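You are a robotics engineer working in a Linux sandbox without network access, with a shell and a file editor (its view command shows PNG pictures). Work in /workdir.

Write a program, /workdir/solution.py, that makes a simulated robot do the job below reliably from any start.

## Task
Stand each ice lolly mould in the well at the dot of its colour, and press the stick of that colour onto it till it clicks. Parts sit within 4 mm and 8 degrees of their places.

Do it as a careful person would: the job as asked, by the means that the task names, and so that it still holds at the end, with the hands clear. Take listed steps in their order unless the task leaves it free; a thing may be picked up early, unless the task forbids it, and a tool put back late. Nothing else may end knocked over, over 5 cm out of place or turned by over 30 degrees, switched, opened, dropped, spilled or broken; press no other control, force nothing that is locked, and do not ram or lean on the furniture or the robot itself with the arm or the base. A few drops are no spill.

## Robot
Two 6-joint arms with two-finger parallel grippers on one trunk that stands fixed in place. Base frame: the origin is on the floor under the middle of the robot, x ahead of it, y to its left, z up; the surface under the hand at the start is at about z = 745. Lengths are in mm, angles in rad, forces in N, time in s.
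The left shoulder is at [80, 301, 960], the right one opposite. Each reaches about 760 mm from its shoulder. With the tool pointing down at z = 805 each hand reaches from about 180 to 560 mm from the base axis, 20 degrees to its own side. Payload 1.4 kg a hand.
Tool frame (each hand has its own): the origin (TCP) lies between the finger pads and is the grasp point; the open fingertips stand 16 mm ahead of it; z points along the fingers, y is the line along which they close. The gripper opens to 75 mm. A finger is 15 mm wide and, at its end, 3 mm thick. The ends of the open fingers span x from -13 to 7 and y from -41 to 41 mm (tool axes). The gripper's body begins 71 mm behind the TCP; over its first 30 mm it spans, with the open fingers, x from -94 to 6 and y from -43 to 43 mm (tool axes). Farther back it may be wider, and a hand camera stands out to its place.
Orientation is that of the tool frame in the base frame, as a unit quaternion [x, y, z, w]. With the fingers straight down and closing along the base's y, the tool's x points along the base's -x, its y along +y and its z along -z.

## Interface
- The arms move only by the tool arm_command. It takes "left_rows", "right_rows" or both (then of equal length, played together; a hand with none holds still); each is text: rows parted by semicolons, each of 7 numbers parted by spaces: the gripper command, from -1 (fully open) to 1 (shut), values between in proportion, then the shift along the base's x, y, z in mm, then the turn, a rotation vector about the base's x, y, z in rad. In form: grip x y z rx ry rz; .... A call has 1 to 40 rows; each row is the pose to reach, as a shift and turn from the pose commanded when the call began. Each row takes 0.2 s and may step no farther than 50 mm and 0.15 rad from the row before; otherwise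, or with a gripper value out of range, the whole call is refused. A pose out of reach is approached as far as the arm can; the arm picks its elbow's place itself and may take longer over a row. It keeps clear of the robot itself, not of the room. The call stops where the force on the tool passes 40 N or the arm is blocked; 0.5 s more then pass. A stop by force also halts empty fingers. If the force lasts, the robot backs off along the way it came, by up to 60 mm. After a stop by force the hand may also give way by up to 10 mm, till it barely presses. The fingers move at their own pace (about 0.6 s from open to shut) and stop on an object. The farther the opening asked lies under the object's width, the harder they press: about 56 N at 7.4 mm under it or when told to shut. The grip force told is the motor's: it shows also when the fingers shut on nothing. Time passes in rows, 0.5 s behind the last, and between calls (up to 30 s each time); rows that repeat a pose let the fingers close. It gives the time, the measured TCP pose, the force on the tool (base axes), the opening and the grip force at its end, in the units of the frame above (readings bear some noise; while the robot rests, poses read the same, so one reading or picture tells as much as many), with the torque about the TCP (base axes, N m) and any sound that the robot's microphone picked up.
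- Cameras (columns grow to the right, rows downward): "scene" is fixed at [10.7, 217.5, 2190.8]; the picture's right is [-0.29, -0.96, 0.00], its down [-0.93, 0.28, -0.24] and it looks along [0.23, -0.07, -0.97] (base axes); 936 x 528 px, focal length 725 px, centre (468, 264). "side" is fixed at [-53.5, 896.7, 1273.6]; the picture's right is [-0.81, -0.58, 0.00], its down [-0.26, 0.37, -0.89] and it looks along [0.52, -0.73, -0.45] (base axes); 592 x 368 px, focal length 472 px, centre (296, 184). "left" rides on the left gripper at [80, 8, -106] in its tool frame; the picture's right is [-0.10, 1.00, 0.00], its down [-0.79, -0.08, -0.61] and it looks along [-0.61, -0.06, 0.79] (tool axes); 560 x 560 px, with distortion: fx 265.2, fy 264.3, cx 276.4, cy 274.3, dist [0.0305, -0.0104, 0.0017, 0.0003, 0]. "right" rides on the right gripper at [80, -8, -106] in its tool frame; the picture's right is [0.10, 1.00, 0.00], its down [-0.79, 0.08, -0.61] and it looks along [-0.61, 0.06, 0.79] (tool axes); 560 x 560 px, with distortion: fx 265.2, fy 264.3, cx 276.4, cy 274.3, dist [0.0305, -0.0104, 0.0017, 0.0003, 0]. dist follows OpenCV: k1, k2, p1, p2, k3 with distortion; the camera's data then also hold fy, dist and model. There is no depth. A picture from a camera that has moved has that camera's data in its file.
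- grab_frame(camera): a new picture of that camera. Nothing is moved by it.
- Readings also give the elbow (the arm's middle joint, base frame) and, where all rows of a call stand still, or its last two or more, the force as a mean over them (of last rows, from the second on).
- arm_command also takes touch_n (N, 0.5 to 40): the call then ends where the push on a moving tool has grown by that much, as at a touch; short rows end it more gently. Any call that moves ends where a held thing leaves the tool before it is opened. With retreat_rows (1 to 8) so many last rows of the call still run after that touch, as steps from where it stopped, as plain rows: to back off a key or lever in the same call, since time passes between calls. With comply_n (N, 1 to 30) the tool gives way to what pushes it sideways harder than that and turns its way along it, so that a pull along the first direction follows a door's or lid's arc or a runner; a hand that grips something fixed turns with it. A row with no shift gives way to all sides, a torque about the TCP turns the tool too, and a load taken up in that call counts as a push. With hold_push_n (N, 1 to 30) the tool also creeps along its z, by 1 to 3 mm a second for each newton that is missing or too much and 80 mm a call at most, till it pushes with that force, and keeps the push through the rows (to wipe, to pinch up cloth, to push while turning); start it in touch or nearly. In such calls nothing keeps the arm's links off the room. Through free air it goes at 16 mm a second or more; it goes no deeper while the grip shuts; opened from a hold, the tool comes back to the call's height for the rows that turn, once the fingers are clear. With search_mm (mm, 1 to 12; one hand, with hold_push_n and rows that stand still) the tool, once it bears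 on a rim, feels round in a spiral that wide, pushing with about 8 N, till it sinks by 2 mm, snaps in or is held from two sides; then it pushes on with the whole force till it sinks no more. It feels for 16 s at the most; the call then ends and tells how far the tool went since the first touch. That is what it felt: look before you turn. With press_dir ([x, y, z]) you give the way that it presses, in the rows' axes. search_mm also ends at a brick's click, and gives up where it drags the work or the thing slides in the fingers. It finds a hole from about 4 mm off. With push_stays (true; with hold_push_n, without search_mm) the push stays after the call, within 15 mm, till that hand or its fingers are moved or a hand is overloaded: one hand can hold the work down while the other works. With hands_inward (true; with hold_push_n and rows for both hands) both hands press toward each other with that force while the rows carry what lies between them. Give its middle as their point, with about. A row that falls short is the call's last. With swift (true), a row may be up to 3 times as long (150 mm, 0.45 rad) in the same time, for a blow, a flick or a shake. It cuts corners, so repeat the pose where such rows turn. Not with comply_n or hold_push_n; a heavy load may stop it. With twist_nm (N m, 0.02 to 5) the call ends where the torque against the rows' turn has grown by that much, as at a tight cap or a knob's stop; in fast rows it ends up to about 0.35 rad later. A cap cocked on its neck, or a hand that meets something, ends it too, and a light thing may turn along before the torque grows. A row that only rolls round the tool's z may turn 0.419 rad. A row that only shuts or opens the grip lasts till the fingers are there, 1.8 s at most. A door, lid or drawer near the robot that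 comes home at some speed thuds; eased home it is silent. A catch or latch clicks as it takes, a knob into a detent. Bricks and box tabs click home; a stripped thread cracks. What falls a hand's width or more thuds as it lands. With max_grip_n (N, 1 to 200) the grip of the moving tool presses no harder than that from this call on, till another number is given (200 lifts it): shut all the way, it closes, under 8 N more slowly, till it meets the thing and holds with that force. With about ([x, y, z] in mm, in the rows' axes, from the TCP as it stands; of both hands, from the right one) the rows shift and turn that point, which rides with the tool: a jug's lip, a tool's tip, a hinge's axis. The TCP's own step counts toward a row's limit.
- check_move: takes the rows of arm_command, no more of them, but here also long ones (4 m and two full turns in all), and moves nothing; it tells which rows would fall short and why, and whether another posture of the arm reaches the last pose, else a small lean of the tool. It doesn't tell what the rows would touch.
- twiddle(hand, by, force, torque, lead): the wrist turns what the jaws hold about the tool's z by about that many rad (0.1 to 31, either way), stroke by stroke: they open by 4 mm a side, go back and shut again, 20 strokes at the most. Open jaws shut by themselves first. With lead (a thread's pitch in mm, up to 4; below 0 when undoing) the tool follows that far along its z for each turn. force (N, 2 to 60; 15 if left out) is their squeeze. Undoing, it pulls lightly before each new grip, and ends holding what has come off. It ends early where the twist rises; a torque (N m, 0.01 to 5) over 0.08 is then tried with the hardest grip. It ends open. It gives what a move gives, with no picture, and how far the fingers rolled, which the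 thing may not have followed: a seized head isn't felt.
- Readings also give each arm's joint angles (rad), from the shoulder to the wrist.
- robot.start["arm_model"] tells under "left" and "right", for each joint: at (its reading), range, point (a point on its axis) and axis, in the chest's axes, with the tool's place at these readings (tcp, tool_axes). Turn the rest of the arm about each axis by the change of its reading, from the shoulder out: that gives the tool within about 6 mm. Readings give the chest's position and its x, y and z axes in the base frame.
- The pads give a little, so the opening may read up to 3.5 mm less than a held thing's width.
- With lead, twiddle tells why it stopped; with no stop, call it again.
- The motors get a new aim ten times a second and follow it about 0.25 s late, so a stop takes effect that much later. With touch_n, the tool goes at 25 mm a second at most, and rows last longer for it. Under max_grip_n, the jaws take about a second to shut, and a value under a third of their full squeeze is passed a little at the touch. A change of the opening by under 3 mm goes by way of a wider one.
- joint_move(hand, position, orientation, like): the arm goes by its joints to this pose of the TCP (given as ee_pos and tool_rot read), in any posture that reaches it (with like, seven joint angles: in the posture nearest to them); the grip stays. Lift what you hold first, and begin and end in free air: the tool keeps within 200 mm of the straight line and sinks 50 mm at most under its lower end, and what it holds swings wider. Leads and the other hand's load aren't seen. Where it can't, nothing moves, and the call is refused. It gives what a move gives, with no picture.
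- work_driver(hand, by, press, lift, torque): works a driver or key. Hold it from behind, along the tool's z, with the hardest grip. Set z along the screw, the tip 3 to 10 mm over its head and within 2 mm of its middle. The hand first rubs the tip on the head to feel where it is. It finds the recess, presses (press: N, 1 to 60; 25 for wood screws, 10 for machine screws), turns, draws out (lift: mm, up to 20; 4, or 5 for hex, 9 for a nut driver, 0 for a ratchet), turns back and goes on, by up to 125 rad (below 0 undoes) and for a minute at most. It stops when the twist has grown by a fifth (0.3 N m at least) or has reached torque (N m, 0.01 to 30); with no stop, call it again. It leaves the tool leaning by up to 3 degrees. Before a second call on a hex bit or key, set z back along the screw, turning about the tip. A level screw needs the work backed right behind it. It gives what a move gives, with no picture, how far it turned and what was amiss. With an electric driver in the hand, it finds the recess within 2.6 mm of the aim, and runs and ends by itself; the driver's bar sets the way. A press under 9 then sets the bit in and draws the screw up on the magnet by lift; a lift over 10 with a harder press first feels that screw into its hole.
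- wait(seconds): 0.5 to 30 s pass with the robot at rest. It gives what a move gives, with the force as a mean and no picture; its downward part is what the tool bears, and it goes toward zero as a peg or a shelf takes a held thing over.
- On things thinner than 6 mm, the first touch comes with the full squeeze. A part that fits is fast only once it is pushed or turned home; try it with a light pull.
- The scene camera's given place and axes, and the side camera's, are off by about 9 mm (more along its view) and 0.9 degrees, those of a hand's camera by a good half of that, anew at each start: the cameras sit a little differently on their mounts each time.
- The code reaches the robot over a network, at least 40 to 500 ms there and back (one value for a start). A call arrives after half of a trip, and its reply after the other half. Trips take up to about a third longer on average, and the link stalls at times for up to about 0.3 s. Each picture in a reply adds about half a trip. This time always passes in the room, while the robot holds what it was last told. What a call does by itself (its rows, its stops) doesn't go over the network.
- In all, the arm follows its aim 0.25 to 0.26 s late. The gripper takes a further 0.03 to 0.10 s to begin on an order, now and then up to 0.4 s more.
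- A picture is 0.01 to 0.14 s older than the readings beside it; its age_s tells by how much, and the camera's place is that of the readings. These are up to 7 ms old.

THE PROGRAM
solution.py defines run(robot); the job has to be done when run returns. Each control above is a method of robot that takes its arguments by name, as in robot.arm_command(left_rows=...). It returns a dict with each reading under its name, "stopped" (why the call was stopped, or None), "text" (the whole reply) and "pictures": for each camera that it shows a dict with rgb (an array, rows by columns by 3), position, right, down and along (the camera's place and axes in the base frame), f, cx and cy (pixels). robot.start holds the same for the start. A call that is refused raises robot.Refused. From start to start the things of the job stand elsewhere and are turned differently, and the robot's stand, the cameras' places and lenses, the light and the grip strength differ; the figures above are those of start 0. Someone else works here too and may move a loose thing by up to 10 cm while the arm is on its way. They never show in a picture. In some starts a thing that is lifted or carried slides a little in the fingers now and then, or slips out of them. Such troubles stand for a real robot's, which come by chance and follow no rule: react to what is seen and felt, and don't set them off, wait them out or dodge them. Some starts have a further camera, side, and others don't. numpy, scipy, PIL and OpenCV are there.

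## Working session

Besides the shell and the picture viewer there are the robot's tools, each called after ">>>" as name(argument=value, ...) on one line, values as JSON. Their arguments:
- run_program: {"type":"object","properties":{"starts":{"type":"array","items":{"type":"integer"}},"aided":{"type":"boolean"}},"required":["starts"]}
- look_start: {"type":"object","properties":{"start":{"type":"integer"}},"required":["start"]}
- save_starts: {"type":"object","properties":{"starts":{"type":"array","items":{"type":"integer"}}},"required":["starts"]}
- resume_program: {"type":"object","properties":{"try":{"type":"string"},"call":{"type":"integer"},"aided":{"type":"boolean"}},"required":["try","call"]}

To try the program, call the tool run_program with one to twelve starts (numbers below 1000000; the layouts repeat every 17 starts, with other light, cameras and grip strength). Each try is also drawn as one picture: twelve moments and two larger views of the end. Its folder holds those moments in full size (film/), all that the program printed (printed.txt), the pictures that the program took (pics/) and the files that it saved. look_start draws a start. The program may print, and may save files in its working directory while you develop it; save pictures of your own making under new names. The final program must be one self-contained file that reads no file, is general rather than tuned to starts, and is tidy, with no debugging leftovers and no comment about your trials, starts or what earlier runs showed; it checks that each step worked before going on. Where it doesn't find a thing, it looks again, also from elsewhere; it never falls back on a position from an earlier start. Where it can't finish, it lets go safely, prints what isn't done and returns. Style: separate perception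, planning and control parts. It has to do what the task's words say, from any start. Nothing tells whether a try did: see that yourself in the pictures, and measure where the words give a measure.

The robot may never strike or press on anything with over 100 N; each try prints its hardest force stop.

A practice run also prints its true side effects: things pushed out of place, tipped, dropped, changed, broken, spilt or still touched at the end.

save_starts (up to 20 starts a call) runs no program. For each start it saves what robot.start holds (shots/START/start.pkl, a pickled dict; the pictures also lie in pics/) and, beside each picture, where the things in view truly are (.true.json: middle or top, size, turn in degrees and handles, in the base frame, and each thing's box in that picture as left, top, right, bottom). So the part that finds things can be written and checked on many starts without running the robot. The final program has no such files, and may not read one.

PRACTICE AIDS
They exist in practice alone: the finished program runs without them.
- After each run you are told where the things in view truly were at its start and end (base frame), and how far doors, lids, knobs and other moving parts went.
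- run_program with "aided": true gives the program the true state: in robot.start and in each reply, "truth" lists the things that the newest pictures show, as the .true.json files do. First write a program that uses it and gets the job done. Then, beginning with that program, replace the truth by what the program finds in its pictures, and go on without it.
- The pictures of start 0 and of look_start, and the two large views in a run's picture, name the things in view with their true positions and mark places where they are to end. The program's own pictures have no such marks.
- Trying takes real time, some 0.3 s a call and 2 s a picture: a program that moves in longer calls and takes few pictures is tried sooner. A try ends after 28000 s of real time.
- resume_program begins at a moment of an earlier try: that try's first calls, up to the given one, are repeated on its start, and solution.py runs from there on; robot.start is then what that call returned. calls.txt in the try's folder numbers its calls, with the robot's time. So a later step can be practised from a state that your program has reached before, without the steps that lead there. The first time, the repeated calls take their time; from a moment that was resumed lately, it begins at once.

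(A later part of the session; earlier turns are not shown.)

```bash
cd /workdir; cat src/f_grasps.py; sed -n 1,260p src/g_planner.py
```

```text
# ======================================================================================
# Planning: clearances and grasps
# ======================================================================================

# A pair of faces to pinch: closing axis, width, two corners of the range of the pinch point, cost,
# and how far the fingers may be rolled off narrow faces before they tip the part over.
Hold = namedtuple("Hold", "axis width first last cost tipping", defaults=[np.inf])
HOLDS = {"mould": (Hold(0, 27.0, (0, -3, 52), (0, 3, 64), 0.0), Hold(1, 41.0, (0, 0, 52), (0, 0, 64), 0.4),
                   Hold(0, 23.0, (0, 0, 8), (0, 0, 40), 1.0), Hold(1, 37.0, (0, 0, 8), (0, 0, 40), 1.2)),
         "stick": (Hold(0, 10.6, (0, -3, 17), (0, 3, 31), 0.0), Hold(1, 24.0, (0, 0, 14), (0, 0, 32), 1.0, 0.42),
                   Hold(1, 42.9, (-2, 0, 1), (2, 0, 2), 0.8), Hold(0, 29.1, (0, -8, 1), (0, 8, 2), 1.0),
                   Hold(0, 3.6, (0, -2, -50), (0, 2, -14), 0.3), Hold(1, 11.9, (0, 0, -48), (0, 0, -14), 0.6, 0.3),
                   Hold(2, 8.75, (-6, 18, -1.6), (6, 19.5, -1.6), 1.5), Hold(2, 8.75, (8, -15, -1.6), (11, 15, -1.6), 1.5)),
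         "rack": (Hold(1, 46.0, (-20, 50, 58.5), (20, 50, 58.5), 0.0),)}
SEATING_HOLDS = 2
PASSING_HOLDS = {"mould": (2, 3), "stick": (4, 5)}
CLOSING_AXES = np.array([turn(2, np.pi / 2), np.eye(4), turn(0, np.pi / 2)])
STANDOFF = 55.0
HALF_TURN = turn(2, np.pi)
IMPOSSIBLE = 100.0

# A grasp's genes: hold, mirrored, flipped, pinch point (3 shares), swing round the closing axis, how far the
# pinch point lies ahead of the TCP, two angles by which the fingers are off the faces, and the spare opening.
GENE_LOW = np.array([0, 0, 0, 0, 0, 0, -7.0, 0, -0.7, -0.7, 7])
GENE_HIGH = np.array([9, 1, 1, 1, 1, 1, 14.0, 12.5, 0.7, 0.7, 32])
GENE_STEP = np.array([0, 0, 0, 0.25, 0.25, 0.18, 0.14, 2.0, 0.1, 0.12, 3.0])
GRASP = np.dtype([("pose", float, (4, 4)), ("held", float, (4, 4)), ("width", float), ("opening", float), ("cost", float),
                  ("hold", int), ("genes", float, len(GENE_STEP))])


def clearance(bodies, obstacles, enough=25.0, hopeless=-6.0):
    """For bodies with arrays of poses, the least gap to the obstacles, up to enough; a wider overlap counts as deeper."""
    count = max(len(T) for _, T, _ in [*bodies, *obstacles] if T.ndim == 3)
    least = np.full(count, enough)
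    for shape, T, margin in sorted(bodies, key=lambda body: body[0].radius):
        for other, U, other_margin in obstacles:
            relative = np.broadcast_to(inv(U) @ T, (count, 4, 4))
            rough = other.distance(carry(relative, shape.centre[None])[:, 0]) - shape.radius - margin - other_margin
            near = np.flatnonzero((rough < least) & (least > hopeless))
            for some in np.array_split(near, len(near) // 200 + 1) if len(near) else ():
                gaps = other.distance(carry(relative[some].astype(np.float32), shape.cloud))
                least[some] = np.minimum(least[some], gaps.min(1) - 0.1 * (gaps < -0.5).sum(1) - margin - other_margin)
    return least


def table_clearance(bodies):
    """For bodies with arrays of poses, the least gap to the table and to the wall behind it."""
    gaps = []
    for shape, T, margin in bodies:
        corners = carry(T, shape.corners)
        gaps.append(np.minimum(corners[..., 2].min(-1) - TABLE_Z, WALL_X - corners[..., 0].max(-1)) - margin)
    return np.min(gaps, 0)


def shortfall(value, wanted, cost):
    """A cost that grows from 0 at the wanted value to the given cost at 0."""
    return cost * np.maximum(1 - value / wanted, 0) ** 2


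def barrier(value, least, slope=1.0):
    """A cost that rules out values under the least, and still tells how far under they are."""
    return np.where(value < least, IMPOSSIBLE + slope * (least - value), 0)


def make_grasps(kind, genes):
    """The tool's pose in the part's frame as the fingers shut, and once they have drawn the part square."""
    genes = np.clip(genes, GENE_LOW, GENE_HIGH)
    hold = genes[:, 0].astype(int)
    axis, width, first, last, cost, tipping = (np.array(column)[hold] for column in zip(*HOLDS[kind]))
    mirrored, flipped, shares, (swing, ahead, lean, twist, spare) = genes[:, 1], genes[:, 2], genes[:, 3:6], genes[:, 6:].T
    square = (turn(2, np.pi * mirrored) @ pose(p=first + shares * (last - first)) @ CLOSING_AXES[axis]
              @ turn(1, swing) @ pose(POINT_DOWN) @ turn(2, np.pi * flipped))
    back = pose(p=np.outer(ahead, -UP) + (2, 0, 0))
    grasps = np.zeros(len(genes), GRASP)
    grasps["pose"], grasps["held"] = square @ turn(0, lean) @ turn(2, twist) @ back, square @ back
    grasps["width"], grasps["opening"], grasps["hold"], grasps["genes"] = width, np.minimum(width + spare, OPEN), hold, genes
    grasps["cost"] = cost + 0.6 * (ahead / 12) ** 4 + 0.3 * ((shares - 0.5) ** 2).sum(1) + 9 * (lean ** 2 + twist ** 2) + 0.01 * spare
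    grasps["cost"] += 5 * ramp(np.abs(grasps["pose"][:, 0, 1]) / tipping, 0.4, 1.2) ** 2
    return grasps


def own_cost(kind, grasps):
    """The fingers have to pass by the part itself, and pinch nothing but the faces meant."""
    part = [(SHAPES[kind], np.eye(4), 0)]
    pinching = clearance(gripper_bodies("left", grasps["held"], grasps["width"] + 8), part, 4.0)
    passing = np.min([clearance(gripper_bodies("left", grasps["pose"] @ shift(z=-back), grasps["opening"]), part, 8.0) for back in (0, 10, 24)], 0)
    return barrier(pinching, 1.4) + shortfall(pinching, 3, 3) + barrier(passing, 1.8) + shortfall(np.maximum(passing, 0), 8, 5)


@lru_cache(None)
def grasps_of(kind, askew=False):
    """Grasps all round a part, square to its faces or askew."""
    random, count = np.random.default_rng(3), 24000 if askew else 5000
    genes = random.uniform(GENE_LOW, GENE_HIGH, (count, len(GENE_STEP)))
    genes[:, :3] = random.integers(0, (len(HOLDS[kind]), 2, 2), (count, 3))
    genes[:, 6], genes[:, 7] = random.uniform(0, 2 * np.pi, count), random.uniform(4, 12, count)
    genes[:, 8:10] *= 0.85 * askew
    genes[:, 10] = random.uniform(9, 21, count) + 12 * np.abs(genes[:, 8:10]).sum(1)
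    grasps = make_grasps(kind, genes)
    grasps["cost"] += own_cost(kind, grasps)
    return grasps[grasps["cost"] < IMPOSSIBLE]


def grasp_as_held(part, width):
    """The grasp that a hand really has on a part."""
    grasp = np.zeros(1, GRASP)
    grasp["pose"] = grasp["held"] = inv(part.local)
    grasp["width"], grasp["opening"] = width, width + 12
    pinch = carry(grasp["held"], np.array([[-2.0, 0, 7]]))[0, 0]
    grasp["hold"] = np.argmin([np.linalg.norm(pinch - np.clip(pinch, h.first, h.last)) + abs(width - h.width)
                               + 40 * (1 - abs(grasp["held"][0, h.axis, 1])) for h in HOLDS[part.kind]])
    return grasp[0]


def holds_at(part, gap, angle=np.pi):
    """The tool poses, in a held part's frame, that fit the fingers' gap and lie within an angle of the supposed one."""
    grasps, supposed = grasps_of(part.kind), inv(part.local)
    mm, turned = apart(supposed, grasps["held"])
    return np.concatenate([supposed[None], grasps["held"][(np.abs(grasps["width"] - gap - 1) < 4) & (turned <= angle) & (mm < 30 * angle)]])


def varied(grasps, count, angle=0.45):
    """The cheapest grasps that differ from each other."""
    grasps, chosen = grasps[np.argsort(grasps["cost"], kind="stable")], []
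    left = np.ones(len(grasps), bool)
    while left.any() and len(chosen) < count:
        chosen.append(left.argmax())
        best = grasps["pose"][chosen[-1]]
        cosine = ((grasps["pose"][:, :3, :3] * best[:3, :3]).sum((1, 2)) - 1) / 2
        left &= (cosine < np.cos(angle)) | (np.linalg.norm(grasps["pose"][:, :3, 3] - best[:3, 3], axis=1) > 16)
    return grasps[chosen]


def climb(random, genes, cost_of, step, rounds, brood=14):
    """Improves each row of genes by random changes that grow smaller; gives the genes and their costs."""
    genes, costs, rows = genes.copy(), cost_of(genes), np.arange(len(genes))
    for size in np.geomspace(1, 0.3, rounds):
        shape = (len(genes), brood, genes.shape[1])
        tried = genes[:, None] + size * step * random.normal(size=shape) * (random.random(shape) < 0.55)
        tried_costs = cost_of(tried.reshape(-1, shape[2])).reshape(shape[:2])
        best = tried_costs.argmin(1)
        better = tried_costs[rows, best] < costs
        genes[better], costs[better] = tried[rows, best][better], tried_costs[rows, best][better]
    return genes, costs
# ======================================================================================
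# Planning: routes, picks, hand-overs and places
# ======================================================================================

PARKED = {h: inverse(h, tool_pose((185, 540 * s, 1010), rad(62 * s), rad(12)))[0] for h, s in SIDE.items()}
PARKED_LOADED = {h: inverse(h, tool_pose((310, 80 + 300 * s, 920), rad(20 * s), rad(12)))[0] for h, s in SIDE.items()}
EASY_JOINTS = np.array([0.0, 0.2, 0.1, -0.9, 0.0, 0.0])
JOINT_LEVERS = np.array([450, 450, 350, 220, 180, 110])
ENTRY_HEIGHT = {"mould": 88.0, "stick": 98.0}
MOST_LEAN = {"mould": 1.3, "stick": 0.8}
SPARE = 10.0
LEAST_GAPS = (1.5, 0.5, -1.5)
HANDOVER_COST, ASIDE_COST = 4.0, 8.0
LIFT_STEP = np.array([8, 8, 5, 0.14, 0.14, 0.2] * 2 + [14])

Pick = namedtuple("Pick", "hand grasp cost least")
Seating = namedtuple("Seating", "way cost")
Handover = namedtuple("Handover", "grasp meeting cost")
Laying = namedtuple("Laying", "place cost")
Shifting = namedtuple("Shifting", "hand grasp way cost")
Raking = namedtuple("Raking", "grasp way cost")


class Planner:
    """Chooses poses and paths from what the world model holds; it moves nothing."""

    def __init__(self, world):
        self.world = world
        self.random, self.failures = np.random.default_rng(1), []
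        self.turns = pose(Rotation.random(1500, random_state=2).as_matrix())

    # ---- what an arm can do

    def reach(self, hand, poses):
        """True joint angles for tool poses, and the room that they and their readings leave."""
        joints, room = inverse(hand, poses)
        return joints, np.minimum(room, joint_room(joints - self.world.tools[hand].offsets))

    def obstacles(self, *without):
        world = self.world
        things = [t for t in world.fixtures + world.parts if t.found and t not in without and t.parent not in without]
        return [(t.shape, t.pose, 0 if t.sure else 6) for t in things] + [(SHELF_SHAPE, np.eye(4), 4)] + [(UNSEEN_SHAPE, np.eye(4), 0)] * (not world.surveyed)

    def gaps(self, bodies, obstacles, enough=12.0):
        return np.minimum(clearance(bodies, obstacles, enough), table_clearance(bodies))

    def arm_gaps(self, hand, joints, opening, obstacles, enough=12.0):
        bodies = gripper_bodies(hand, forward(hand, joints), opening) + link_bodies(hand, joints)[1:]
        return self.gaps(bodies, obstacles, enough)

    def rate_stations(self, hand, stations, obstacles, least):
        """The cost of going through some stations (tool poses, opening), for each of an array of options."""
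        solved = [self.reach(hand, poses) for poses, _ in stations]
        room = np.min([r for _, r in solved], 0)
        gap = np.min([table_clearance(gripper_bodies(hand, poses, opening)) for poses, opening in stations], 0)
        for (joints, _), (_, opening) in zip(solved, stations):
            alive = (gap > least - 3) & (room > 0)
            gap[~alive] -= 1
            if alive.any():
                gap[alive] = np.minimum(gap[alive], self.arm_gaps(hand, joints[alive], np.broadcast_to(opening, gap.shape)[alive], obstacles, 8.0))
        awkward = (((solved[0][0] - EASY_JOINTS) / (9, 2, 3, 1.5, 1.3, 3)) ** 2).sum(-1)
        return (barrier(room, 0.03, 100) + shortfall(np.maximum(room, 0), 0.25, 1.5) + awkward
                + barrier(gap, least, 2) + shortfall(np.maximum(gap, least), 8, 4))

    # ---- routes through free air

    def route(self, hand, goal, opening, cautious):
        """Joint angles that lead from the present ones to the goal, clear of everything; or None.

        A cautious route keeps over the height of the loose things, which may have been moved, and keeps a load over the table.
        """
        world, tool = self.world, self.world.tools[hand]
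        obstacles = self.obstacles(*world.held(hand)) + world.arm_bodies(OTHER[hand])
        load = [(p.shape, inv(tool.pose) @ p.pose) for part in world.held(hand) for p in (part, *world.riders(part))]

        def gaps(joints):
            gap = self.arm_gaps(hand, joints, opening, obstacles, 22.0)
            for shape, local in load:
                gap = np.minimum(gap, self.gaps([(shape, forward(hand, joints) @ local, 0)], obstacles, 22.0))
            return gap

        def length(a, b):
            return np.linalg.norm((a - b) * JOINT_LEVERS, axis=-1)

        def heights(joints):
            T = forward(hand, joints)
            return table_clearance(gripper_bodies(hand, T, opening) + [(shape, T @ local, 0) for shape, local in load])

        ends = np.array([tool.joints, goal])
        end_gaps, end_heights, end_places = gaps(ends), heights(ends), forward(hand, ends)[:, :2, 3]
        low, high = np.minimum(end_places.min(0) - 15, (290, -250)), np.maximum(end_places.max(0) + 15, (700, 400))

        def passable(joints):
            away = length(joints[:, None], ends)
            clear = gaps(joints) >= np.minimum(20, (end_gaps - 1.5 + 0.2 * away).min(1))
            if cautious:
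                places = forward(hand, joints)[:, :2, 3]
                clear &= heights(joints) >= np.minimum(88, (end_heights - 4 + 0.25 * away).min(1))
                clear &= ((places > low) & (places < high)).all(1) | (not load)
            return clear

        nodes = [ends]
        for T in forward(hand, ends):
            inward = unit((SHOULDERS[hand] - T[:3, 3]) * (1, 1, 0))
            moves = [up * UP + back * inward for up in (0, 45, 100, 170) for back in (0, 60, 140)][1:] + [-b * T[:3, 2] for b in (40, 90)]
            nodes.append(inverse(hand, pose(p=moves) @ T)[0])
        mixed = np.linspace(*ends, 40) + self.random.normal(size=(40, 6)) * (0.3, 0.3, 0.3, 0.3, 0.2, 0.2) + (0, -0.35, 0.1, 0, 0, 0)
        nodes = np.vstack(nodes + [mixed, PARKED[hand]])
        nodes[2:] = np.clip(nodes[2:], JOINT_LOW + 0.1, JOINT_HIGH - 0.1)
        nodes = np.vstack([ends, nodes[2:][passable(nodes[2:])]])
        lengths, checked = length(nodes[:, None], nodes) + 25, set()
        for _ in range(150):
            previous = shortest_path(lengths, indices=1, return_predecessors=True)[1]
            if previous[0] < 0:
                return None
            way = [0]
            while way[-1] != 1:
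                way.append(previous[way[-1]])
            for i, j in zip(way, way[1:]):
                if (i, j) not in checked and not passable(np.linspace(nodes[i], nodes[j], int(lengths[i, j] / 14) + 2)).all():
                    lengths[i, j] = lengths[j, i] = 0
                    break
                checked.add((i, j))
            else:
                return nodes[way[1:]]
        return None

    def vantage(self, thing, eyes, goal=None):
        """An empty hand and its joint angles for a near, clear look at a thing, square to the looks from some eyes; or None.

        A held thing is looked at where it will be once its tool has got to the goal.
        """
        world, best = self.world, (np.inf, None)
        points = carry(thing.pose if goal is None else goal @ thing.local, thing.shape.cloud[::len(thing.shape.cloud) // 50])
        centre = (points.min(0) + points.max(0)) / 2
        yaw, tilt, roll, distance = (self.random.uniform(a, b, 4000) for a, b in ((-2.4, 2.4), (0, 1.4), (-1.6, 1.6), (190, 430)))
        sights = tool_pose((0, 0, 0), yaw, tilt) @ turn(2, roll)
        tools = pose(p=centre - (distance + thing.shape.radius - 50)[:, None] * sights[:, :3, 2]) @ sights @ turn(1, 0.27) @ shift(-80, 0, 106)
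        alike = sum((sights[:, :3, 2] @ unit(centre - eye)) ** 2 for eye in eyes)
        for hand in (h for h in HANDS if not world.held(h)):
            other = world.tools[OTHER[hand]]
            stations = [other.pose] if goal is None else [other.pose, goal @ shift(z=-STANDOFF), shift(z=-40) @ goal, goal]
            arms = [gripper_bodies(other.hand, T, other.gap, 10) + link_bodies(other.hand, inverse(other.hand, T)[0], 10) for T in stations]
            joints, room = self.reach(hand, tools)
            travel = np.linalg.norm((joints - world.tools[hand].joints) * JOINT_LEVERS, axis=1)
            costs = np.where(room > 0.1, distance / 100 + 3 * alike + travel / 1200, np.inf)
            costs[table_clearance(gripper_bodies(hand, tools, OPEN)) < 30] = np.inf
            order, clear = np.argsort(costs)[:np.isfinite(costs).sum()], []
            while len(order) and len(clear) < 30:
                some, order = order[:100], order[100:]
                bodies = gripper_bodies(hand, tools[some], OPEN) + link_bodies(hand, joints[some])[1:]
                clear += list(some[clearance(bodies, self.obstacles() + sum(arms, []), 23.0, 22.0) > 22])
            screens = world.bodies(thing) + [(shape, T, 2) for shape, T, _ in arms[-1]]
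            for k in clear[:50]:
                cost = costs[k] + 4 * blocked((tools[k] @ MOUNTS[hand])[:3, 3], points, screens).mean()
                best = min(best, (cost, (hand, joints[k])), key=lambda option: option[0])
        return best[1]

    # ---- picking up

    def rate_picks(self, part, hand, grasps, least):
        """The cost of reaching a part with each of the grasps; what failed before is shunned."""
        tools, obstacles = part.pose @ grasps["pose"], self.obstacles(part) + [(p.shape, p.pose, 0) for p in self.world.riders(part)]
        stations = [(tools @ shift(z=-back), grasps["opening"]) for back in (0, 14, 32, STANDOFF)]
        stations += [(tools, grasps["width"] + share * (grasps["opening"] - grasps["width"])) for share in (0, 0.5)]
        costs = self.rate_stations(hand, stations, obstacles, least)
        costs += shortfall(np.clip(self.reach(hand, shift(z=60) @ tools)[1], -0.1, 1), 0.1, 1.0)
        for failed in self.failures:
            mm, angle = apart(failed, tools)
            costs += 4 * np.exp(-(mm / 20) ** 2 - (angle / 0.5) ** 2)
        return costs

    def refine(self, part, hand, grasps, least, rounds, extra=lambda grasps: 0, step=GENE_STEP):
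        """The grasps, each changed a little to make its pick cheaper."""
        def cost_of(genes):
            tried = make_grasps(part.kind, genes)
            costs = tried["cost"] + self.rate_picks(part, hand, tried, least)
            near = costs < 1.14 * IMPOSSIBLE
            costs[~near] += 3 * IMPOSSIBLE
            if near.any():
                costs[near] += own_cost(part.kind, tried[near]) + extra(tried[near])
            return costs

        genes, costs = climb(self.random, grasps["genes"], cost_of, step, rounds)
        grasps = make_grasps(part.kind, genes)
        grasps["cost"] = costs
        return grasps

    def picks(self, part, hand, askew, least):
        """The grasps that a hand can take or nearly take on a part where it lies, with their costs."""
        grasps = grasps_of(part.kind, askew)
        tools = part.pose @ grasps["pose"]
        grasps = grasps[(self.reach(hand, tools)[1] > -0.15) & (table_clearance(gripper_bodies(hand, tools, grasps["opening"])) > -9)]
        if len(grasps):
            grasps["cost"] += self.rate_picks(part, hand, grasps, least)
        return grasps

    def lift(self, part, hand, T, local, width, slack, searches):
        """Tool poses from T on that draw a held part out from where it lies, and their cost; or None.

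        The genes are two shifts and turns about the TCP, and how far the way up then leans back toward the arm.
        The farther the part has come, the more room it wants. A part that is plugged into something goes straight out.
        """
        place, obstacles = T @ local, self.obstacles(part)
        axis = carry(place, np.outer(np.linspace(part.shape.low[2] + 8, part.shape.centre[2], 30), UP))
        around = [(shape, U, margin) for shape, U, margin in obstacles if place[2, 2] < 0.9 or shape.distance(carry(inv(U), axis)).min() > 0.5]
        plugged = len(around) < len(obstacles)
        way = 74 * (place[:3, 2] if plugged else UP)
        first_gap = min(2.0, self.gaps([(part.shape, place[None], 0)], around)[0])

        def legs(genes, counts):
            found = [np.broadcast_to(T, (len(genes), 1, 4, 4))]
            rise = np.c_[way - np.outer(np.abs(genes[:, 12]), unit(T[:3, 2] * (1, 1, 0))), np.zeros((len(genes), 3))]
            for move, count in zip((genes[:, :6], genes[:, 6:12], rise), counts):
                v, start = move[:, None] * np.linspace(0, 1, count + 1)[1:, None], found[-1][:, -1:]
                turned = Rotation.from_rotvec(v[..., 3:].reshape(-1, 3)).as_matrix().reshape(-1, count, 3, 3)
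                found.append(pose(turned @ start[..., :3, :3], start[..., :3, 3] + v[..., :3]))
            return np.concatenate(found[1:], 1)

        def cost_of(genes):
            tools = legs(genes, (6, 6, 14))
            joints, room = self.reach(hand, tools[:, 1::2])
            part_gaps = self.gaps([(part.shape, tools.reshape(-1, 4, 4) @ local, 0)], around, 7.0).reshape(len(genes), -1)
            gaps = self.arm_gaps(hand, joints.reshape(-1, 6), width, obstacles, 5.0).reshape(len(genes), -1)
            come = np.linalg.norm(carry(tools @ local - place, part.shape.centre[None])[..., 0, :], axis=-1)
            tight = np.maximum(np.minimum(first_gap + 0.25 * come, 7) - part_gaps, 0) ** 2
            faults = (np.maximum(first_gap - 1 - slack - part_gaps, 0).sum(1) + np.maximum(-slack - gaps, 0).sum(1)
                      + 200 * np.maximum(0.01 - room, 0).sum(1))
            return (barrier(-faults, 0) + 0.1 * tight.max(1) + 0.2 * tight.mean(1) + shortfall(np.maximum(gaps, 0), 5, 3).mean(1)
                    + shortfall(np.maximum(room.min(1), 0), 0.12, 1) + np.linalg.norm(genes / LIFT_STEP, axis=1) / 10)

        genes = np.outer((0,) if plugged else (0, 20, 45), np.eye(13)[12])
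        costs = cost_of(genes)
        for search in range(0 if plugged else searches):
            if costs.min() > 0.8 + search / searches:
                count, rounds = (6, 14) if search else (3, 5)
                tried = 2 * LIFT_STEP * self.random.normal(size=(30 * count, 13)) * (self.random.random((30 * count, 13)) < 0.5)
                tried = np.vstack([genes[:3], tried + 9 * np.eye(13)[2]])
                found, found_costs = climb(self.random, tried[np.argsort(cost_of(tried))[:count]], cost_of, LIFT_STEP, rounds, 10)
                genes, costs = np.vstack([genes, found]), np.append(costs, found_costs)
        return (legs(genes[[costs.argmin()]], (1, 1, 1))[0], costs.min()) if costs.min() < IMPOSSIBLE else None

    def options(self, part, hand, effort, finals):
        """Good grasps for a hand on a part, each with what it is likely to cost to get the part onto its seat."""
        least = LEAST_GAPS[effort]
        picks = np.concatenate([self.picks(part, hand, askew, least) for askew in (False, True)])
        if not len(picks):
            return picks
        seeds = varied(picks, 10)
        if effort:
            seeds = varied(self.refine(part, hand, varied(picks, 70, 0.3), least, 10, step=1.6 * GENE_STEP), 16, 0.2)
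        if not finals:
            return self.refine(part, hand, seeds, least, 8)
        best = {h: grasps["cost"].min() if len(grasps) else IMPOSSIBLE for h, grasps in finals.items()}

        def onward(grasps):
            passed = np.where(np.isin(grasps["hold"], PASSING_HOLDS[part.kind]), HANDOVER_COST + best[OTHER[hand]], IMPOSSIBLE)
            return np.minimum(self.seatings(part, hand, grasps)[0], np.minimum(passed, ASIDE_COST + min(best.values())))

        picks = picks[picks["cost"] < 1.06 * IMPOSSIBLE]
```

```bash
cd /workdir; sed -n 260,520p src/g_planner.py; cat dev/w_job.py; cat dev/tracer.py
```

```text
        picks = picks[picks["cost"] < 1.06 * IMPOSSIBLE]
        if len(picks):
            picks["cost"] += onward(picks)
        return self.refine(part, hand, np.concatenate([seeds, varied(picks, 6)]), least, 8, onward)

    def fetch(self, part, effort=0, aside=False, limit=IMPOSSIBLE):
        """The best pick of a part that leads on to its seat, or only out of the way; or None if none costs less than the limit."""
        finals = None if aside else {h: self.finals(part, h)[:0 if self.world.plugged_in(part) else None] for h in HANDS}
        options = [(h, grasp) for h in HANDS if not self.world.held(h) for grasp in varied(self.options(part, h, effort, finals), 6, 0.3)]
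        best = None
        for hand, grasp in sorted(options, key=lambda option: option[1]["cost"])[:8]:
            if grasp["cost"] + 0.5 > limit:
                break
            lift = self.lift(part, hand, part.pose @ grasp["pose"], inv(grasp["pose"]), grasp["width"], 0.5 - LEAST_GAPS[effort], 3)
            if lift and grasp["cost"] + lift[1] < limit:
                limit = grasp["cost"] + lift[1]
                best = Pick(hand, grasp, limit, LEAST_GAPS[effort])
        return best

    def adjust(self, part, pick):
        """A pick's grasp, fitted to what a near look has shown; or None."""
        genes = pick.grasp["genes"]
        grasp = self.refine(part, pick.hand, pick.grasp[None], pick.least - 0.5, 6,
                            lambda grasps: 0.15 * (((grasps["genes"] - genes) / (GENE_STEP + 1e-9)) ** 2).sum(1), 0.5 * GENE_STEP)[0]
        return grasp if grasp["cost"] < IMPOSSIBLE else None

    # ---- putting down

    def seatings(self, part, hand, grasps, least=1.5):
        """For each grasp, the cost of setting the part on its seat and which way round it then goes."""
        frame, local = self.world.seat(part)
        costs = np.full((2, len(grasps)), 2 * IMPOSSIBLE)
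        fit = (grasps["hold"] < SEATING_HOLDS) & (grasps["held"][:, 2, 2] < -0.2)
        for k, way in enumerate(WAYS_ROUND if fit.any() else ()):
            tools, width = frame.pose @ local @ way @ grasps["held"][fit], grasps["width"][fit]
            stations = [(tools, width + SPARE)] + [(shift(z=h) @ tools, width) for h in (35, ENTRY_HEIGHT[part.kind])]
            stations += [(tools @ shift(z=-back), width + SPARE) for back in (15, 40)]
            lean = np.arccos(np.clip(-tools[:, 2, 2], -1, 1))
            end_on = ramp(unit(tools[:, :3, :3] @ MOUNTS[hand][:3, 3])[:, 2], 0.88, 1)
            costs[k, fit] = (self.rate_stations(hand, stations, self.obstacles(part), least) + 1.5 * grasps["hold"][fit] + end_on
                             + 3 * (lean / MOST_LEAN[part.kind]) ** 2 + barrier(MOST_LEAN[part.kind] + 0.1 * (1.5 - least) - lean, 0))
        return costs.min(0), costs.argmin(0)

    def finals(self, part, hand):
        """The grasps with which a hand can set a part on its seat, with their costs."""
        grasps = grasps_of(part.kind)
        grasps = varied(grasps[grasps["hold"] < SEATING_HOLDS], 150, 0.12)
        grasps["cost"] += self.seatings(part, hand, grasps)[0]
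        return grasps[grasps["cost"] < IMPOSSIBLE]

    def in_the_way(self, part):
        """The loose parts that lie where a part has to go."""
        frame, local = self.world.seat(part)
        path = [(part.shape, np.array([frame.pose @ local @ shift(z=z) for z in (0, 35, 70)]), 0)]
        return [other for other in self.world.parts if other.found and other is not part and other.parent is None
                and clearance(path, [(other.shape, other.pose, 0)]).min() < 14]

    def free_place(self, part, hand, grasp):
        """A resting pose for a held part on a free spot of the table that both hands reach; or None."""
        rests = RESTS[part.kind]
        if part.kind == "stick":
            rests = rests[np.abs(rests[:, 2, 2]) < 0.5]
        rests = np.concatenate([rests, HALF_TURN @ rests, rests @ HALF_TURN])
        spots = np.array(list(itertools.product(range(250, 460, 40), range(-360, 480, 40), [0])), float)
        for shape, T, _ in self.world.bodies(part):
            spots = spots[shape.distance(carry(inv(T), spots + (TABLE_Z + 15) * UP)) > 68]
        poses = (pose(p=spots)[:, None] @ rests).reshape(-1, 4, 4)
        poses[:, 2, 3] += TABLE_Z + 1 - carry(poses, part.shape.corners[::2])[..., 2].min(1)
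        centres = carry(poses, part.shape.centre[None])[:, 0]
        poses[:, :2, 3] += poses[:, :2, 3] - centres[:, :2]
        costs = np.linalg.norm(centres[:, :2] - (350, 0.5 * self.world.stand.pose[1, 3]), axis=1) / 90
        costs += (centres[:, 2] - TABLE_Z) / 4 if part.kind == "stick" else 8 * (poses[:, 2, 2] < 0.9)
        costs += barrier(self.reach(hand, poses @ grasp["held"])[1], 0.1)
        order = np.argsort(costs)[:min(6000, (costs < IMPOSSIBLE).sum())]
        order = order[table_clearance(gripper_bodies(hand, poses[order] @ grasp["held"], grasp["width"] + 16)) > 0][:300]
        if not len(order):
            return None
        tools = poses[order] @ grasp["held"]
        stations = [(T, grasp["width"] + 16) for T in (tools, shift(z=50) @ tools, tools @ shift(z=-40))]
        costs = costs[order] + self.rate_stations(hand, stations, self.obstacles(part), 0)
        return poses[order[costs.argmin()]] if costs.min() < IMPOSSIBLE else None

    def way_down(self, part, hand):
        """The tool pose straight under the present one at which a held part or the gripper comes to rest on something."""
        tool = self.world.tools[hand]
        poses = pose(p=np.outer(np.arange(0, 400, 2), -UP)) @ tool.pose
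        gaps = self.gaps(gripper_bodies(hand, poses, tool.gap) + [(part.shape, poses @ part.local, 0)], self.obstacles(part))
        return poses[np.argmax((gaps < 1) | (self.reach(hand, poses)[1] < 0.02))]

    # ---- moving the rack

    def shifting(self, place):
        """How a hand can carry the rack to a place, just over the table, with the turn last or first; or None."""
        rack, options = self.world.rack, []
        start, obstacles = on_table(rack.pose), self.obstacles(rack, *self.world.in_rack())
        least = min(10, clearance([(rack.shape, np.array([start, place]), 0)], obstacles).min() - 6)
        for corner in (pose(start[:3, :3], place[:3, 3]), pose(place[:3, :3], start[:3, 3])):
            way = lines_through(start, [shift(z=6) @ T for T in (start, corner, place)] + [place], 25)
            for hand in HANDS if clearance([(rack.shape, way, 0)], obstacles).min() > least else ():
                grasps = varied(self.picks(rack, hand, False, LEAST_GAPS[0]), 60, 0.15)
                if len(grasps):
                    stations = [(place @ grasps["held"] @ shift(z=-back), grasps["opening"]) for back in (0, STANDOFF)]
                    stations += [(T @ grasps["held"], grasps["width"]) for T in way]
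                    costs = grasps["cost"] + self.rate_stations(hand, stations, obstacles, LEAST_GAPS[0])
                    options.append(Shifting(hand, grasps[costs.argmin()], way, costs.min()))
        return min((option for option in options if option.cost < IMPOSSIBLE), key=lambda option: option.cost, default=None)

    def easing(self, part):
        """A shifting of the rack to a free spot that makes a part in it or by it much easier to pick; or None."""
        world, rack = self.world, self.world.rack
        pick = self.fetch(part, 0, True) if rack.found else None
        limit, load, best = pick.cost - 2.5 if pick else 12.0, world.in_rack(), None
        spots = np.array(list(itertools.product((350, 390), range(-440, 200, 40), [TABLE_Z])), float)
        for shape, T, _ in world.bodies(rack, *load):
            spots = spots[shape.distance(carry(inv(T), spots + 15 * UP)) > rack.shape.radius + 12]
        spots = spots[np.argsort(np.linalg.norm(spots - rack.pose[:3, 3] - (0, -40, 0), axis=1))][:12:4]
        for spot in spots if rack.found else ():
            for yaw in (0, 50, -50, 90, -90, 140, -140) if part in load else (0,):
                place = pose(p=spot) @ turn(2, rad(yaw)) @ pose(on_table(rack.pose)[:3, :3])
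                shifting = self.shifting(place) if limit > 1.5 else None
                if shifting:
                    with world.supposing([rack, *load], place @ inv(rack.pose)):
                        pick = self.fetch(part, 0, True, limit)
                    if pick:
                        limit, best = pick.cost - 1, shifting
            if best:
                break
        return best

    def restoring(self):
        """A shifting of the rack back to its place, or as near to it as there is room; or None."""
        places = (shift(x, y) @ self.world.rack_place for x, y in ((0, 0), (-15, 0), (0, -15), (0, 15), (-15, -15), (15, 0)))
        return next(filter(None, map(self.shifting, places)), None)

    # ---- drawing a far part nearer with another part

    def too_far(self, part):
        nearest = min(np.linalg.norm((part.pose[:3, 3] - shoulder)[:2]) for shoulder in SHOULDERS.values())
        return part.sure and nearest > 690 and not self.fetch(part, 0, True, 7.0)

    def raking(self, far, rake, hand, grasps):
        """With which of the grasps and along which tool poses the rake's low end, set down behind a far part, draws it nearer; or None."""
        outward, count = far.pose[:3, 3] - SHOULDERS[hand], 6000
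        ray = on_table(pose(p=far.pose[:3, 3]) @ turn(2, np.arctan2(outward[1], outward[0])))
        behind = carry(inv(ray) @ far.pose, far.shape.corners[np.abs(far.shape.corners[:, 2]) < 8])[:, 0].max() + 10
        grasps = grasps[self.random.integers(len(grasps), size=count)]
        yaw, tilt, roll = (self.random.uniform(a, b, count) for a, b in ((-0.35, 0.35), (0.6, 1.5), (-2, 2)))
        tools = tool_pose((0, 0, 0), yaw, tilt) @ turn(2, roll)
        points = carry(tools @ inv(grasps["held"]), rake.shape.cloud[::len(rake.shape.cloud) // 200])
        lowest = points[np.arange(count), points[..., 2].argmin(1)]
        hook = np.where(points[..., 2] < lowest[:, 2:] + 12, points[..., 0], np.inf)
        near = hook.min(1)
        face = np.where(hook < near[:, None] + 6, points[..., 1], np.nan)
        left, right = np.nanmax(face, 1), np.nanmin(face, 1)
        tools[:, :3, 3] = np.c_[behind - near, -(left + right) / 2, 13 - lowest[:, 2]]
        ways = np.array([ray @ shift(x, 0, z) @ tools for x, z in ((-25, 50), (0, 26), (0, 0), (-40, 0), (-80, 0), (-80, 60))])
        costs = grasps["cost"] + ((lowest[:, 0] - near) / 10) ** 2 + shortfall(left - right, 25, 2)
        costs += 3 * ramp(np.abs((ways[2] @ inv(grasps["held"]))[:, 2, 2]), 0.8, 0.3)
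        costs += self.rate_stations(hand, [(T, grasps["width"]) for T in ways], self.obstacles(rake), 4)
        for k in np.argsort(costs)[:min(20, (costs < IMPOSSIBLE).sum())]:
            moved = [(rake.shape, ways[:, k] @ inv(grasps["held"][k]), 0), (far.shape, ways[:, k] @ inv(ways[2, k]) @ far.pose, 0)]
            if clearance(moved, self.obstacles(rake, far))[2:].min() > 4:
                return Raking(grasps[k], ways[:, k], costs[k])
        return None

    def fetch_rake(self, far, rakes):
        """The best of some parts to draw a far part nearer with, and its pick; or None."""
        options = []
        for rake, hand in itertools.product(rakes, HANDS):
            grasps = self.picks(rake, hand, False, LEAST_GAPS[0])
            grasps = varied(grasps[grasps["cost"] < 6], 25, 0.2)
            raking = len(grasps) and self.raking(far, rake, hand, grasps)
            grasp = raking.grasp if raking else None
            lift = raking and self.lift(rake, hand, rake.pose @ grasp["pose"], inv(grasp["pose"]), grasp["width"], -1, 1)
            if lift:
                options.append((raking.cost + lift[1] + 3 * rake.home, rake, Pick(hand, grasp, grasp["cost"] + lift[1], LEAST_GAPS[0])))
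        return min(options, key=lambda option: option[0])[1:] if options else None

    # ---- from one hand to the other

    def takers(self, hand, grasp, options):
        """Those options for the other hand that keep clear of a hand's grasp, coming and going."""
        options = options[options["held"][:, :3, 2] @ grasp["held"][:3, 2] < 0.4]
        options["opening"] = np.minimum(options["width"] + 20, OPEN)
        gap = np.full(len(options), 12.0)
        for back, away in ((0, 0), (20, 0), (STANDOFF, 0), (0, 20), (0, 45)):
            alive = gap > 3
            if alive.any():
                giving = gripper_bodies(hand, grasp["held"] @ shift(z=-away), grasp["width"] + (0 if back else 14))
                taking = gripper_bodies(OTHER[hand], options["held"][alive] @ shift(z=-back), options["width" if away else "opening"][alive])
                gap[alive] = np.minimum(gap[alive], clearance(taking, giving, 12.0, 3))
        options["cost"] += shortfall(gap, 11, 5)
        return options[gap > 3]

    def meeting(self, part, hand, grasp, taken):
        """A pose of the part in the air where both hands can hold it, and its cost; or None."""
        places = np.array(list(itertools.product((320, 390), (-90, 0, 90), (880, 940))), float)
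        poses = (pose(p=places)[:, None] @ self.turns).reshape(-1, 4, 4)
        costs = (poses[:, 2, 3] - 880) / 200
        holds = ((hand, grasp["held"]), (OTHER[hand], taken["held"]))
        for (h, G), back in itertools.product(holds, (0, STANDOFF)):
            joints, room = self.reach(h, poses @ G @ shift(z=-back))
            costs = costs + 0.3 * (((joints - EASY_JOINTS) / (3, 2, 2, 1.5, 1.3, 2.2)) ** 2).sum(1)
            poses, costs = poses[room > 0.15], costs[room > 0.15]
        order = np.argsort(costs)[:80]
        if not len(order):
            return None
        poses, costs, obstacles, arms = poses[order], costs[order], self.obstacles(part), {}
        for h, G in holds:
            joints = inverse(h, poses @ G)[0]
            arms[h] = (gripper_bodies(h, poses @ G, 40.0), link_bodies(h, joints))
            for back in (0, STANDOFF):
                costs += barrier(self.arm_gaps(h, inverse(h, poses @ G @ shift(z=-back))[0], 50.0, obstacles, 25.0), 20)
        for h in HANDS:
            costs += barrier(clearance(arms[h][1], arms[OTHER[h]][0] + arms[OTHER[h]][1]), 15)
        return (poses[costs.argmin()], costs.min()) if costs.min() < IMPOSSIBLE else None

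    def handover(self, part, hand, grasp, count, finals):
        """The first of so many hand-overs that end in a grasp fit for the seat; or None."""
        options = finals[OTHER[hand]]
        if count > 1:
            spare = grasps_of(part.kind)
            options = varied(spare[np.isin(spare["hold"], PASSING_HOLDS[part.kind])], 120, 0.4)
        best = None
        for taken in varied(self.takers(hand, grasp, options), 4, 0.5):
            if best and taken["cost"] + HANDOVER_COST > best.cost:
                break
            rest = self.handover(part, OTHER[hand], taken, count - 1, finals) if count > 1 else Handover(None, None, 0)
            meeting = rest and self.meeting(part, hand, grasp, taken)
            if meeting:
                found = Handover(taken, meeting[0], HANDOVER_COST - 1 + taken["cost"] + 0.5 * meeting[1] + rest.cost)
                best = found if best is None or found.cost < best.cost else best
        return best

    def onward(self, part, hand, aside=False):
        """What to do next with a held part: a Seating, a Handover or a Laying; or None."""
        grasp, moves = grasp_as_held(part, self.world.tools[hand].gap + 1), []
        if not aside:
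            costs, ways = self.seatings(part, hand, grasp[None], 0.0)
            if costs[0] < IMPOSSIBLE:
                return Seating(WAYS_ROUND[ways[0]], costs[0])
        if self.world.entered(part):
            return None
        if not aside:
            finals = {h: self.finals(part, h) for h in HANDS}
            for count in (1, 2) if part.kind == "stick" or part.pose[2, 2] < 0.9 else ():
                move = None if moves else self.handover(part, hand, grasp, count, finals)
                moves += [move] * bool(move)
        if not moves:
            place = self.free_place(part, hand, grasp)
            moves += [Laying(place, ASIDE_COST)] * (place is not None)
        return moves[0] if moves else None
import sys
sys.path.insert(0,'/workdir/dev')
import tracer
def run(robot):
    tracer.drive(globals(),robot)
"""dev tracing: checkpoints, overlays, truth"""
import sys,pickle,time,os,glob,io
import numpy as np,cv2
from logged import Logged
np.set_printoptions(precision=1,suppress=True,linewidth=200)
class Tracer:
    def __init__(s,G,robot,n0=0):
        s.G=G;s.robot=Logged(robot);s.robot.n=n0;s.f=open('trace.txt','w');s.t0=time.time();s.k=0;s.truth={};s.sk=None
    def log(s,*a):
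        r=s.sk.arms.reply if s.sk else {}
        print(f"[{s.robot.n} t{r.get('time_s',0):.0f} r{time.time()-s.t0:.0f}]",*a,file=s.f,flush=True)
    def shared(s):
        G=s.G;d={('shape',k):v for k,v in G['SHAPES'].items()};d['robot']=s.robot
        for k,v in G.items():
            for kk,x in ([(None,v)] if not isinstance(v,dict) or k.startswith('__') else v.items()):
                for k3,y in ([(None,x)] if not isinstance(x,dict) else x.items()):
                    if isinstance(y,G['Shape']): d[('shp',k,kk,k3)]=y
        d.update({('cls',k):v for k,v in G.items() if isinstance(v,type) and getattr(v,'__module__','')==G['__name__']})
        return d
    def save(s,obj,tag=''):
        s.pickle(obj,f'ck{s.robot.n}.pkl')
        s.log('checkpoint',tag)
    def load(s,path):
        d=s.shared()
        class U(pickle.Unpickler):
            def persistent_load(p,k): return d[k]
        return U(open(path,'rb')).load()
    def overlay(s,view,w,seen,focus):
        G=s.G;im=(255*(view.rgb/255.)**.8).astype(np.uint8);z=1.5;im=cv2.resize(im,None,fx=z,fy=z,interpolation=cv2.INTER_CUBIC)
        for t in w.fixtures+w.parts:
            if not t.found: continue
            col={True:(255,255,255),False:(255,0,255),None:(0,255,255)}[seen.get(t)]
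            for p in G['Edges'](view,t.shape,t.pose,t.colour,w.bodies(t)).pixels:
                if np.abs(p).max()<5000: cv2.circle(im,tuple(((p+.5)*z*8-4).astype(int)),6,col,-1,cv2.LINE_AA,3)
        cv2.putText(im,f'{s.robot.n} {view.camera} '+' '.join(f'{t}:{seen.get(t)}' for t in focus),(5,20),0,.6,(0,255,0),2)
        os.makedirs('ov',exist_ok=True);cv2.imwrite(f'ov/{s.robot.n:04d}.jpg',im[...,::-1],[1,88])
    def dump(s,w,view,focus):
        os.makedirs('st',exist_ok=True);v=object.__new__(type(view));v.__dict__={k:x for k,x in view.__dict__.items() if k not in('smooth','hsv','wood','masked')};v.maps={}
        s.pickle((w,v,focus),f'st/{s.robot.n}.pkl')
    def pickle(s,obj,path):
        ids={id(v):k for k,v in s.shared().items()}
        class P(pickle.Pickler):
            def persistent_id(p,o): return ids.get(id(o))
        with open(path,'wb') as f: P(f).dump(obj)
    def install(s):
        G=s.G;W=G['World'];A=G['Arms'];S=G['Skills']
        ob=W.observe
        def observe(w,view,focus=()):
            s.dump(w,view,focus)
            before={t:(t.pose,t.local) for t in focus};cam=w.cameras[view.camera].pose
            seen=ob(w,view,focus);cam2=w.cameras[view.camera].pose;out=[]
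            for t in focus:
                mm,a=G['apart'](G['inv'](cam)@before[t][0],G['inv'](cam2)@t.pose);out.append(f'{t}:{seen.get(t)} {mm:.1f}mm {np.degrees(a):.1f}d')
            if len(focus)==2 and focus[1].parent in w.tools.values():
                T={t['name'].replace(' lolly',''):t for t in s.robot.truth.values()};a,b=T.get(str(focus[0]).replace('stand','white stand')),T.get(str(focus[1]))
                c=lambda t:G['carry'](t.pose,np.array([[0,0,{'stick':-9.,'mould':36,'stand':18}[t.kind]]]))[0]
                if a and b: out.append('relerr %s'%(c(focus[1])-c(focus[0])-np.subtract(b['centre'],a['centre'])))
            s.log('  look',view.camera,'; '.join(out),'| lost:',[str(t) for t,v in seen.items() if v is False]);s.overlay(view,w,seen,focus);return seen
        W.observe=observe
        ti=A.take_in
        def take_in(a,r):
            ti(a,r)
            if r.get('stopped') or r.get('heard'): s.log('  !!',r.get('stopped'),r.get('heard'))
        A.take_in=take_in
        se=A.settle
        def settle(a,h,T,tol,*x,**k):
            e0=G['apart'](a.world.tools[h].pose,T)[0];n=s.robot.n;e=se(a,h,T,tol,*x,**k);s.log(f'  settle {e0:.1f}->{e:.1f} in {s.robot.n-n}');return e
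        A.settle=settle
    def true(s,cam='scene'):
        r=s.robot.grab_frame(camera=cam)
        for t in r.get('truth') or []: s.truth[t['name']]=t
        return s.truth

def drive(G,robot,prepare=None):
    """runs the job with tracing; /workdir/dev/resume (path of a checkpoint, one per line, popped) resumes"""
    import traceback,json
    ck=None
    if robot.start.get('time_s',1)>0:
        L=open('/workdir/dev/resume').read().split();open('/workdir/dev/resume','w').write(' '.join(L[1:]))
        run,n=L[0].split(':');ck=(glob.glob(f'/workdir/runs/{run}*')[0]+f'/ck{n}.pkl',int(n))
    tr=Tracer(G,robot,ck[1] if ck else 0);tr.install();J=G['Job'];S=G['Skills'];P=G['Planner']
    job=tr.load(ck[0]) if ck else J(tr.robot);tr.sk=job.skills;w=job.world
    if ck: tr.log('resumed',ck)
    elif prepare: prepare(job,tr)
    def true(part):
        for t in tr.robot.truth.values():
            if part.colour and part.colour in t['name'] and part.kind in t['name']: return f"true {t['centre']} tilt {t['tilt']}"
        return ''
    def d(g):
        q=g['genes'];return 'h%d ah%.0f mis%.0f/%.0f sp%.0f c%.1f'%(g['hold'],q[7],np.degrees(q[8]),np.degrees(q[9]),g['opening']-g['width'],g['cost'])
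    def wrap(C,name,before=None,after=None):
        f=getattr(C,name)
        def g(o,*a,**k):
            if before: tr.log(before(*a,**k))
            r=f(o,*a,**k)
            if after and after(r,*a,**k): tr.log(after(r,*a,**k))
            return r
        setattr(C,name,g)
    def cen(p): return G['carry'](p.pose,np.array([[0,0,-9. if p.kind=='stick' else 36]]))[0].round(0)
    def tilt(T): return np.degrees(np.arccos(np.clip(T[2,2],-1,1)))
    wrap(S,'pick',lambda p,pl:f'PICK {p} {pl.hand} {d(pl.grasp)} total {pl.cost:.1f} least {pl.least} tooltilt {180-tilt(p.pose@pl.grasp["pose"]):.0f} at {cen(p)} tilt {tilt(p.pose):.0f} {true(p)}')
    wrap(P,'adjust',None,lambda g,p,pl:'  adjusted '+(d(g) if g is not None else 'None'))
    wrap(S,'take',None,lambda r,p,h,g:f'  took gap {w.tools[h].gap} of {g["width"]} F {job.skills.arms.force(h)}')
    wrap(S,'hand_over',lambda p,h,m:f'HANDOVER {p} from {h} {d(m.grasp)} cost {m.cost:.1f}')
    wrap(S,'lay',lambda p,h,m:f'LAY {p} at {m.place[:3,3]}')
    wrap(S,'seat',lambda p,h,way:f'SEAT {p} {h} tooltilt {np.degrees(np.arccos(-np.linalg.inv(p.local)[2,2])):.0f}')
    wrap(P,'vantage',None,lambda r,*a:'  vantage '+(str(r[0])+str((G['forward'](*r)@G['MOUNTS'][r[0]])[:3,3]) if r else 'None'))
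    wrap(S,'check',None,lambda r,p,h:f'  HOME {p} {np.array(w.off_seat(p))*(1,1,57)} {true(p)}')
    wrap(S,'search',lambda p:f'SEARCH {p}',lambda r,p:f'  found {p} {p.rating:.2f} at {cen(p)} tilt {tilt(p.pose):.0f} {true(p)}')
    wrap(S,'recheck',lambda p:f'RECHECK {p}',lambda r,p:f'  rechecked {p} {p.home}')
    wrap(S,'set_down',lambda p,h:f'SETDOWN {p}')
    wrap(G['World'],'find_fixture',None,lambda r,v,t:f'  FIXTURE {t} {t.sure} {t.centre}')
    wrap(P,'lift',None,lambda r,*a:f'  lift {r and round(r[1],1)}' if a[-1]==10 else None)
    wrap(S,'shift_rack',lambda m:f'SHIFT RACK {m.hand} c{m.cost:.1f} from {w.rack.pose[:2,3]} to {m.way[-1][:2,3]} turn {np.degrees(G["apart"](m.way[-1],w.rack.pose)[1]):.0f} load {[str(p) for p in w.in_rack()]}',lambda r,m:f'  shifted {w.rack.pose[:3,3]}')
    wrap(P,'easing',lambda p:f'EASING {p}',lambda r,p:f'  easing {bool(r)}')
    wrap(S,'rake',lambda f,p,h,way:f'RAKE {f} at {cen(f)} {true(f)} with {p} {h} room {job.planner.reach(h,way)[1]*100}',lambda r,f,p,h,way:f'  raked {true(f)}')
    wrap(P,'fetch_rake',lambda f,r:f'FETCH RAKE for {f}',lambda r,*a:f'  rake {r and str(r[0])}')
    wrap(S,'lies_flat',None,lambda r,f:f'  lies_flat {f} {r}')
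    wrap(S,'examine',lambda p,h:f'EXAMINE {p}',lambda r,p,h:f'  examined {p.rating:.2f}')
    wrap(G['World'],'find_held',None,lambda r,v,p,h:f'  find_held {p.rating:.2f}')
    wrap(S,'survey',None,lambda r:'SURVEY '+' '.join(f'{p.colour[0]}{p.kind[0]}{getattr(p,"rating",0):.2f}' for p in w.parts)+str([str(f) for f in w.fixtures if not f.sure]))
    wrap(G['Arms'],'push',None,lambda r,h,T,f,**k:f'   push {-f[2]:.0f} F {job.skills.arms.force(h)} off {np.array(w.off_seat(w.held(h)[0]))*(1,1,57) if w.held(h) else 0}')
    gl=S.glide
    def glide(o,h,*p,**k):
        gl(o,h,*p,**k)
        for q in w.held(h):
            if w.off_seat(q)[0]<8: tr.log(f'   glide F {job.skills.arms.force(h)} off {np.array(w.off_seat(q))*(1,1,57)}')
    S.glide=glide
    st=J.step
    def step(j):
        tr.pickle(j,f'ck{tr.robot.n}.pkl');r=j.skills.arms.reply
        tr.log('-- step')
        if os.path.exists('/workdir/dev/stop') or os.path.exists('stop') or r.get('time_s',0)>2200: return False
        try: return st(j)
        except G['Trouble'] as e: tr.log('TROUBLE',e);raise
        except robot.Refused as e: tr.log('REFUSED',e);raise
    J.step=step
    try: job.run()
    except Exception: tr.log(traceback.format_exc());raise
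    import resource;tr.log('END cpu',round(time.process_time()),'rss',resource.getrusage(0).ru_maxrss//1024,[str(p) for p in w.parts if not p.home])

def layout(robot):
    T={t['name']:t for t in robot.start['truth']};best=[]
    for k in range(17):
        S=pickle.load(open(f'/workdir/dev/state{k}.pkl','rb'))
        best.append(sum(np.linalg.norm(S[n.replace(' lolly','')][:2,3]-t['centre'][:2]) for n,t in T.items() if 'lolly m' in n or 'lolly sti' in n))
    return int(np.argmin(best))
def only(job,tr):
    cs=eval(open('/workdir/dev/only').read()).get(layout(tr.robot),'roygb')
    for p in job.world.parts:
        if p.colour[0] not in cs: job.tries[p]=job.PATIENCE
```

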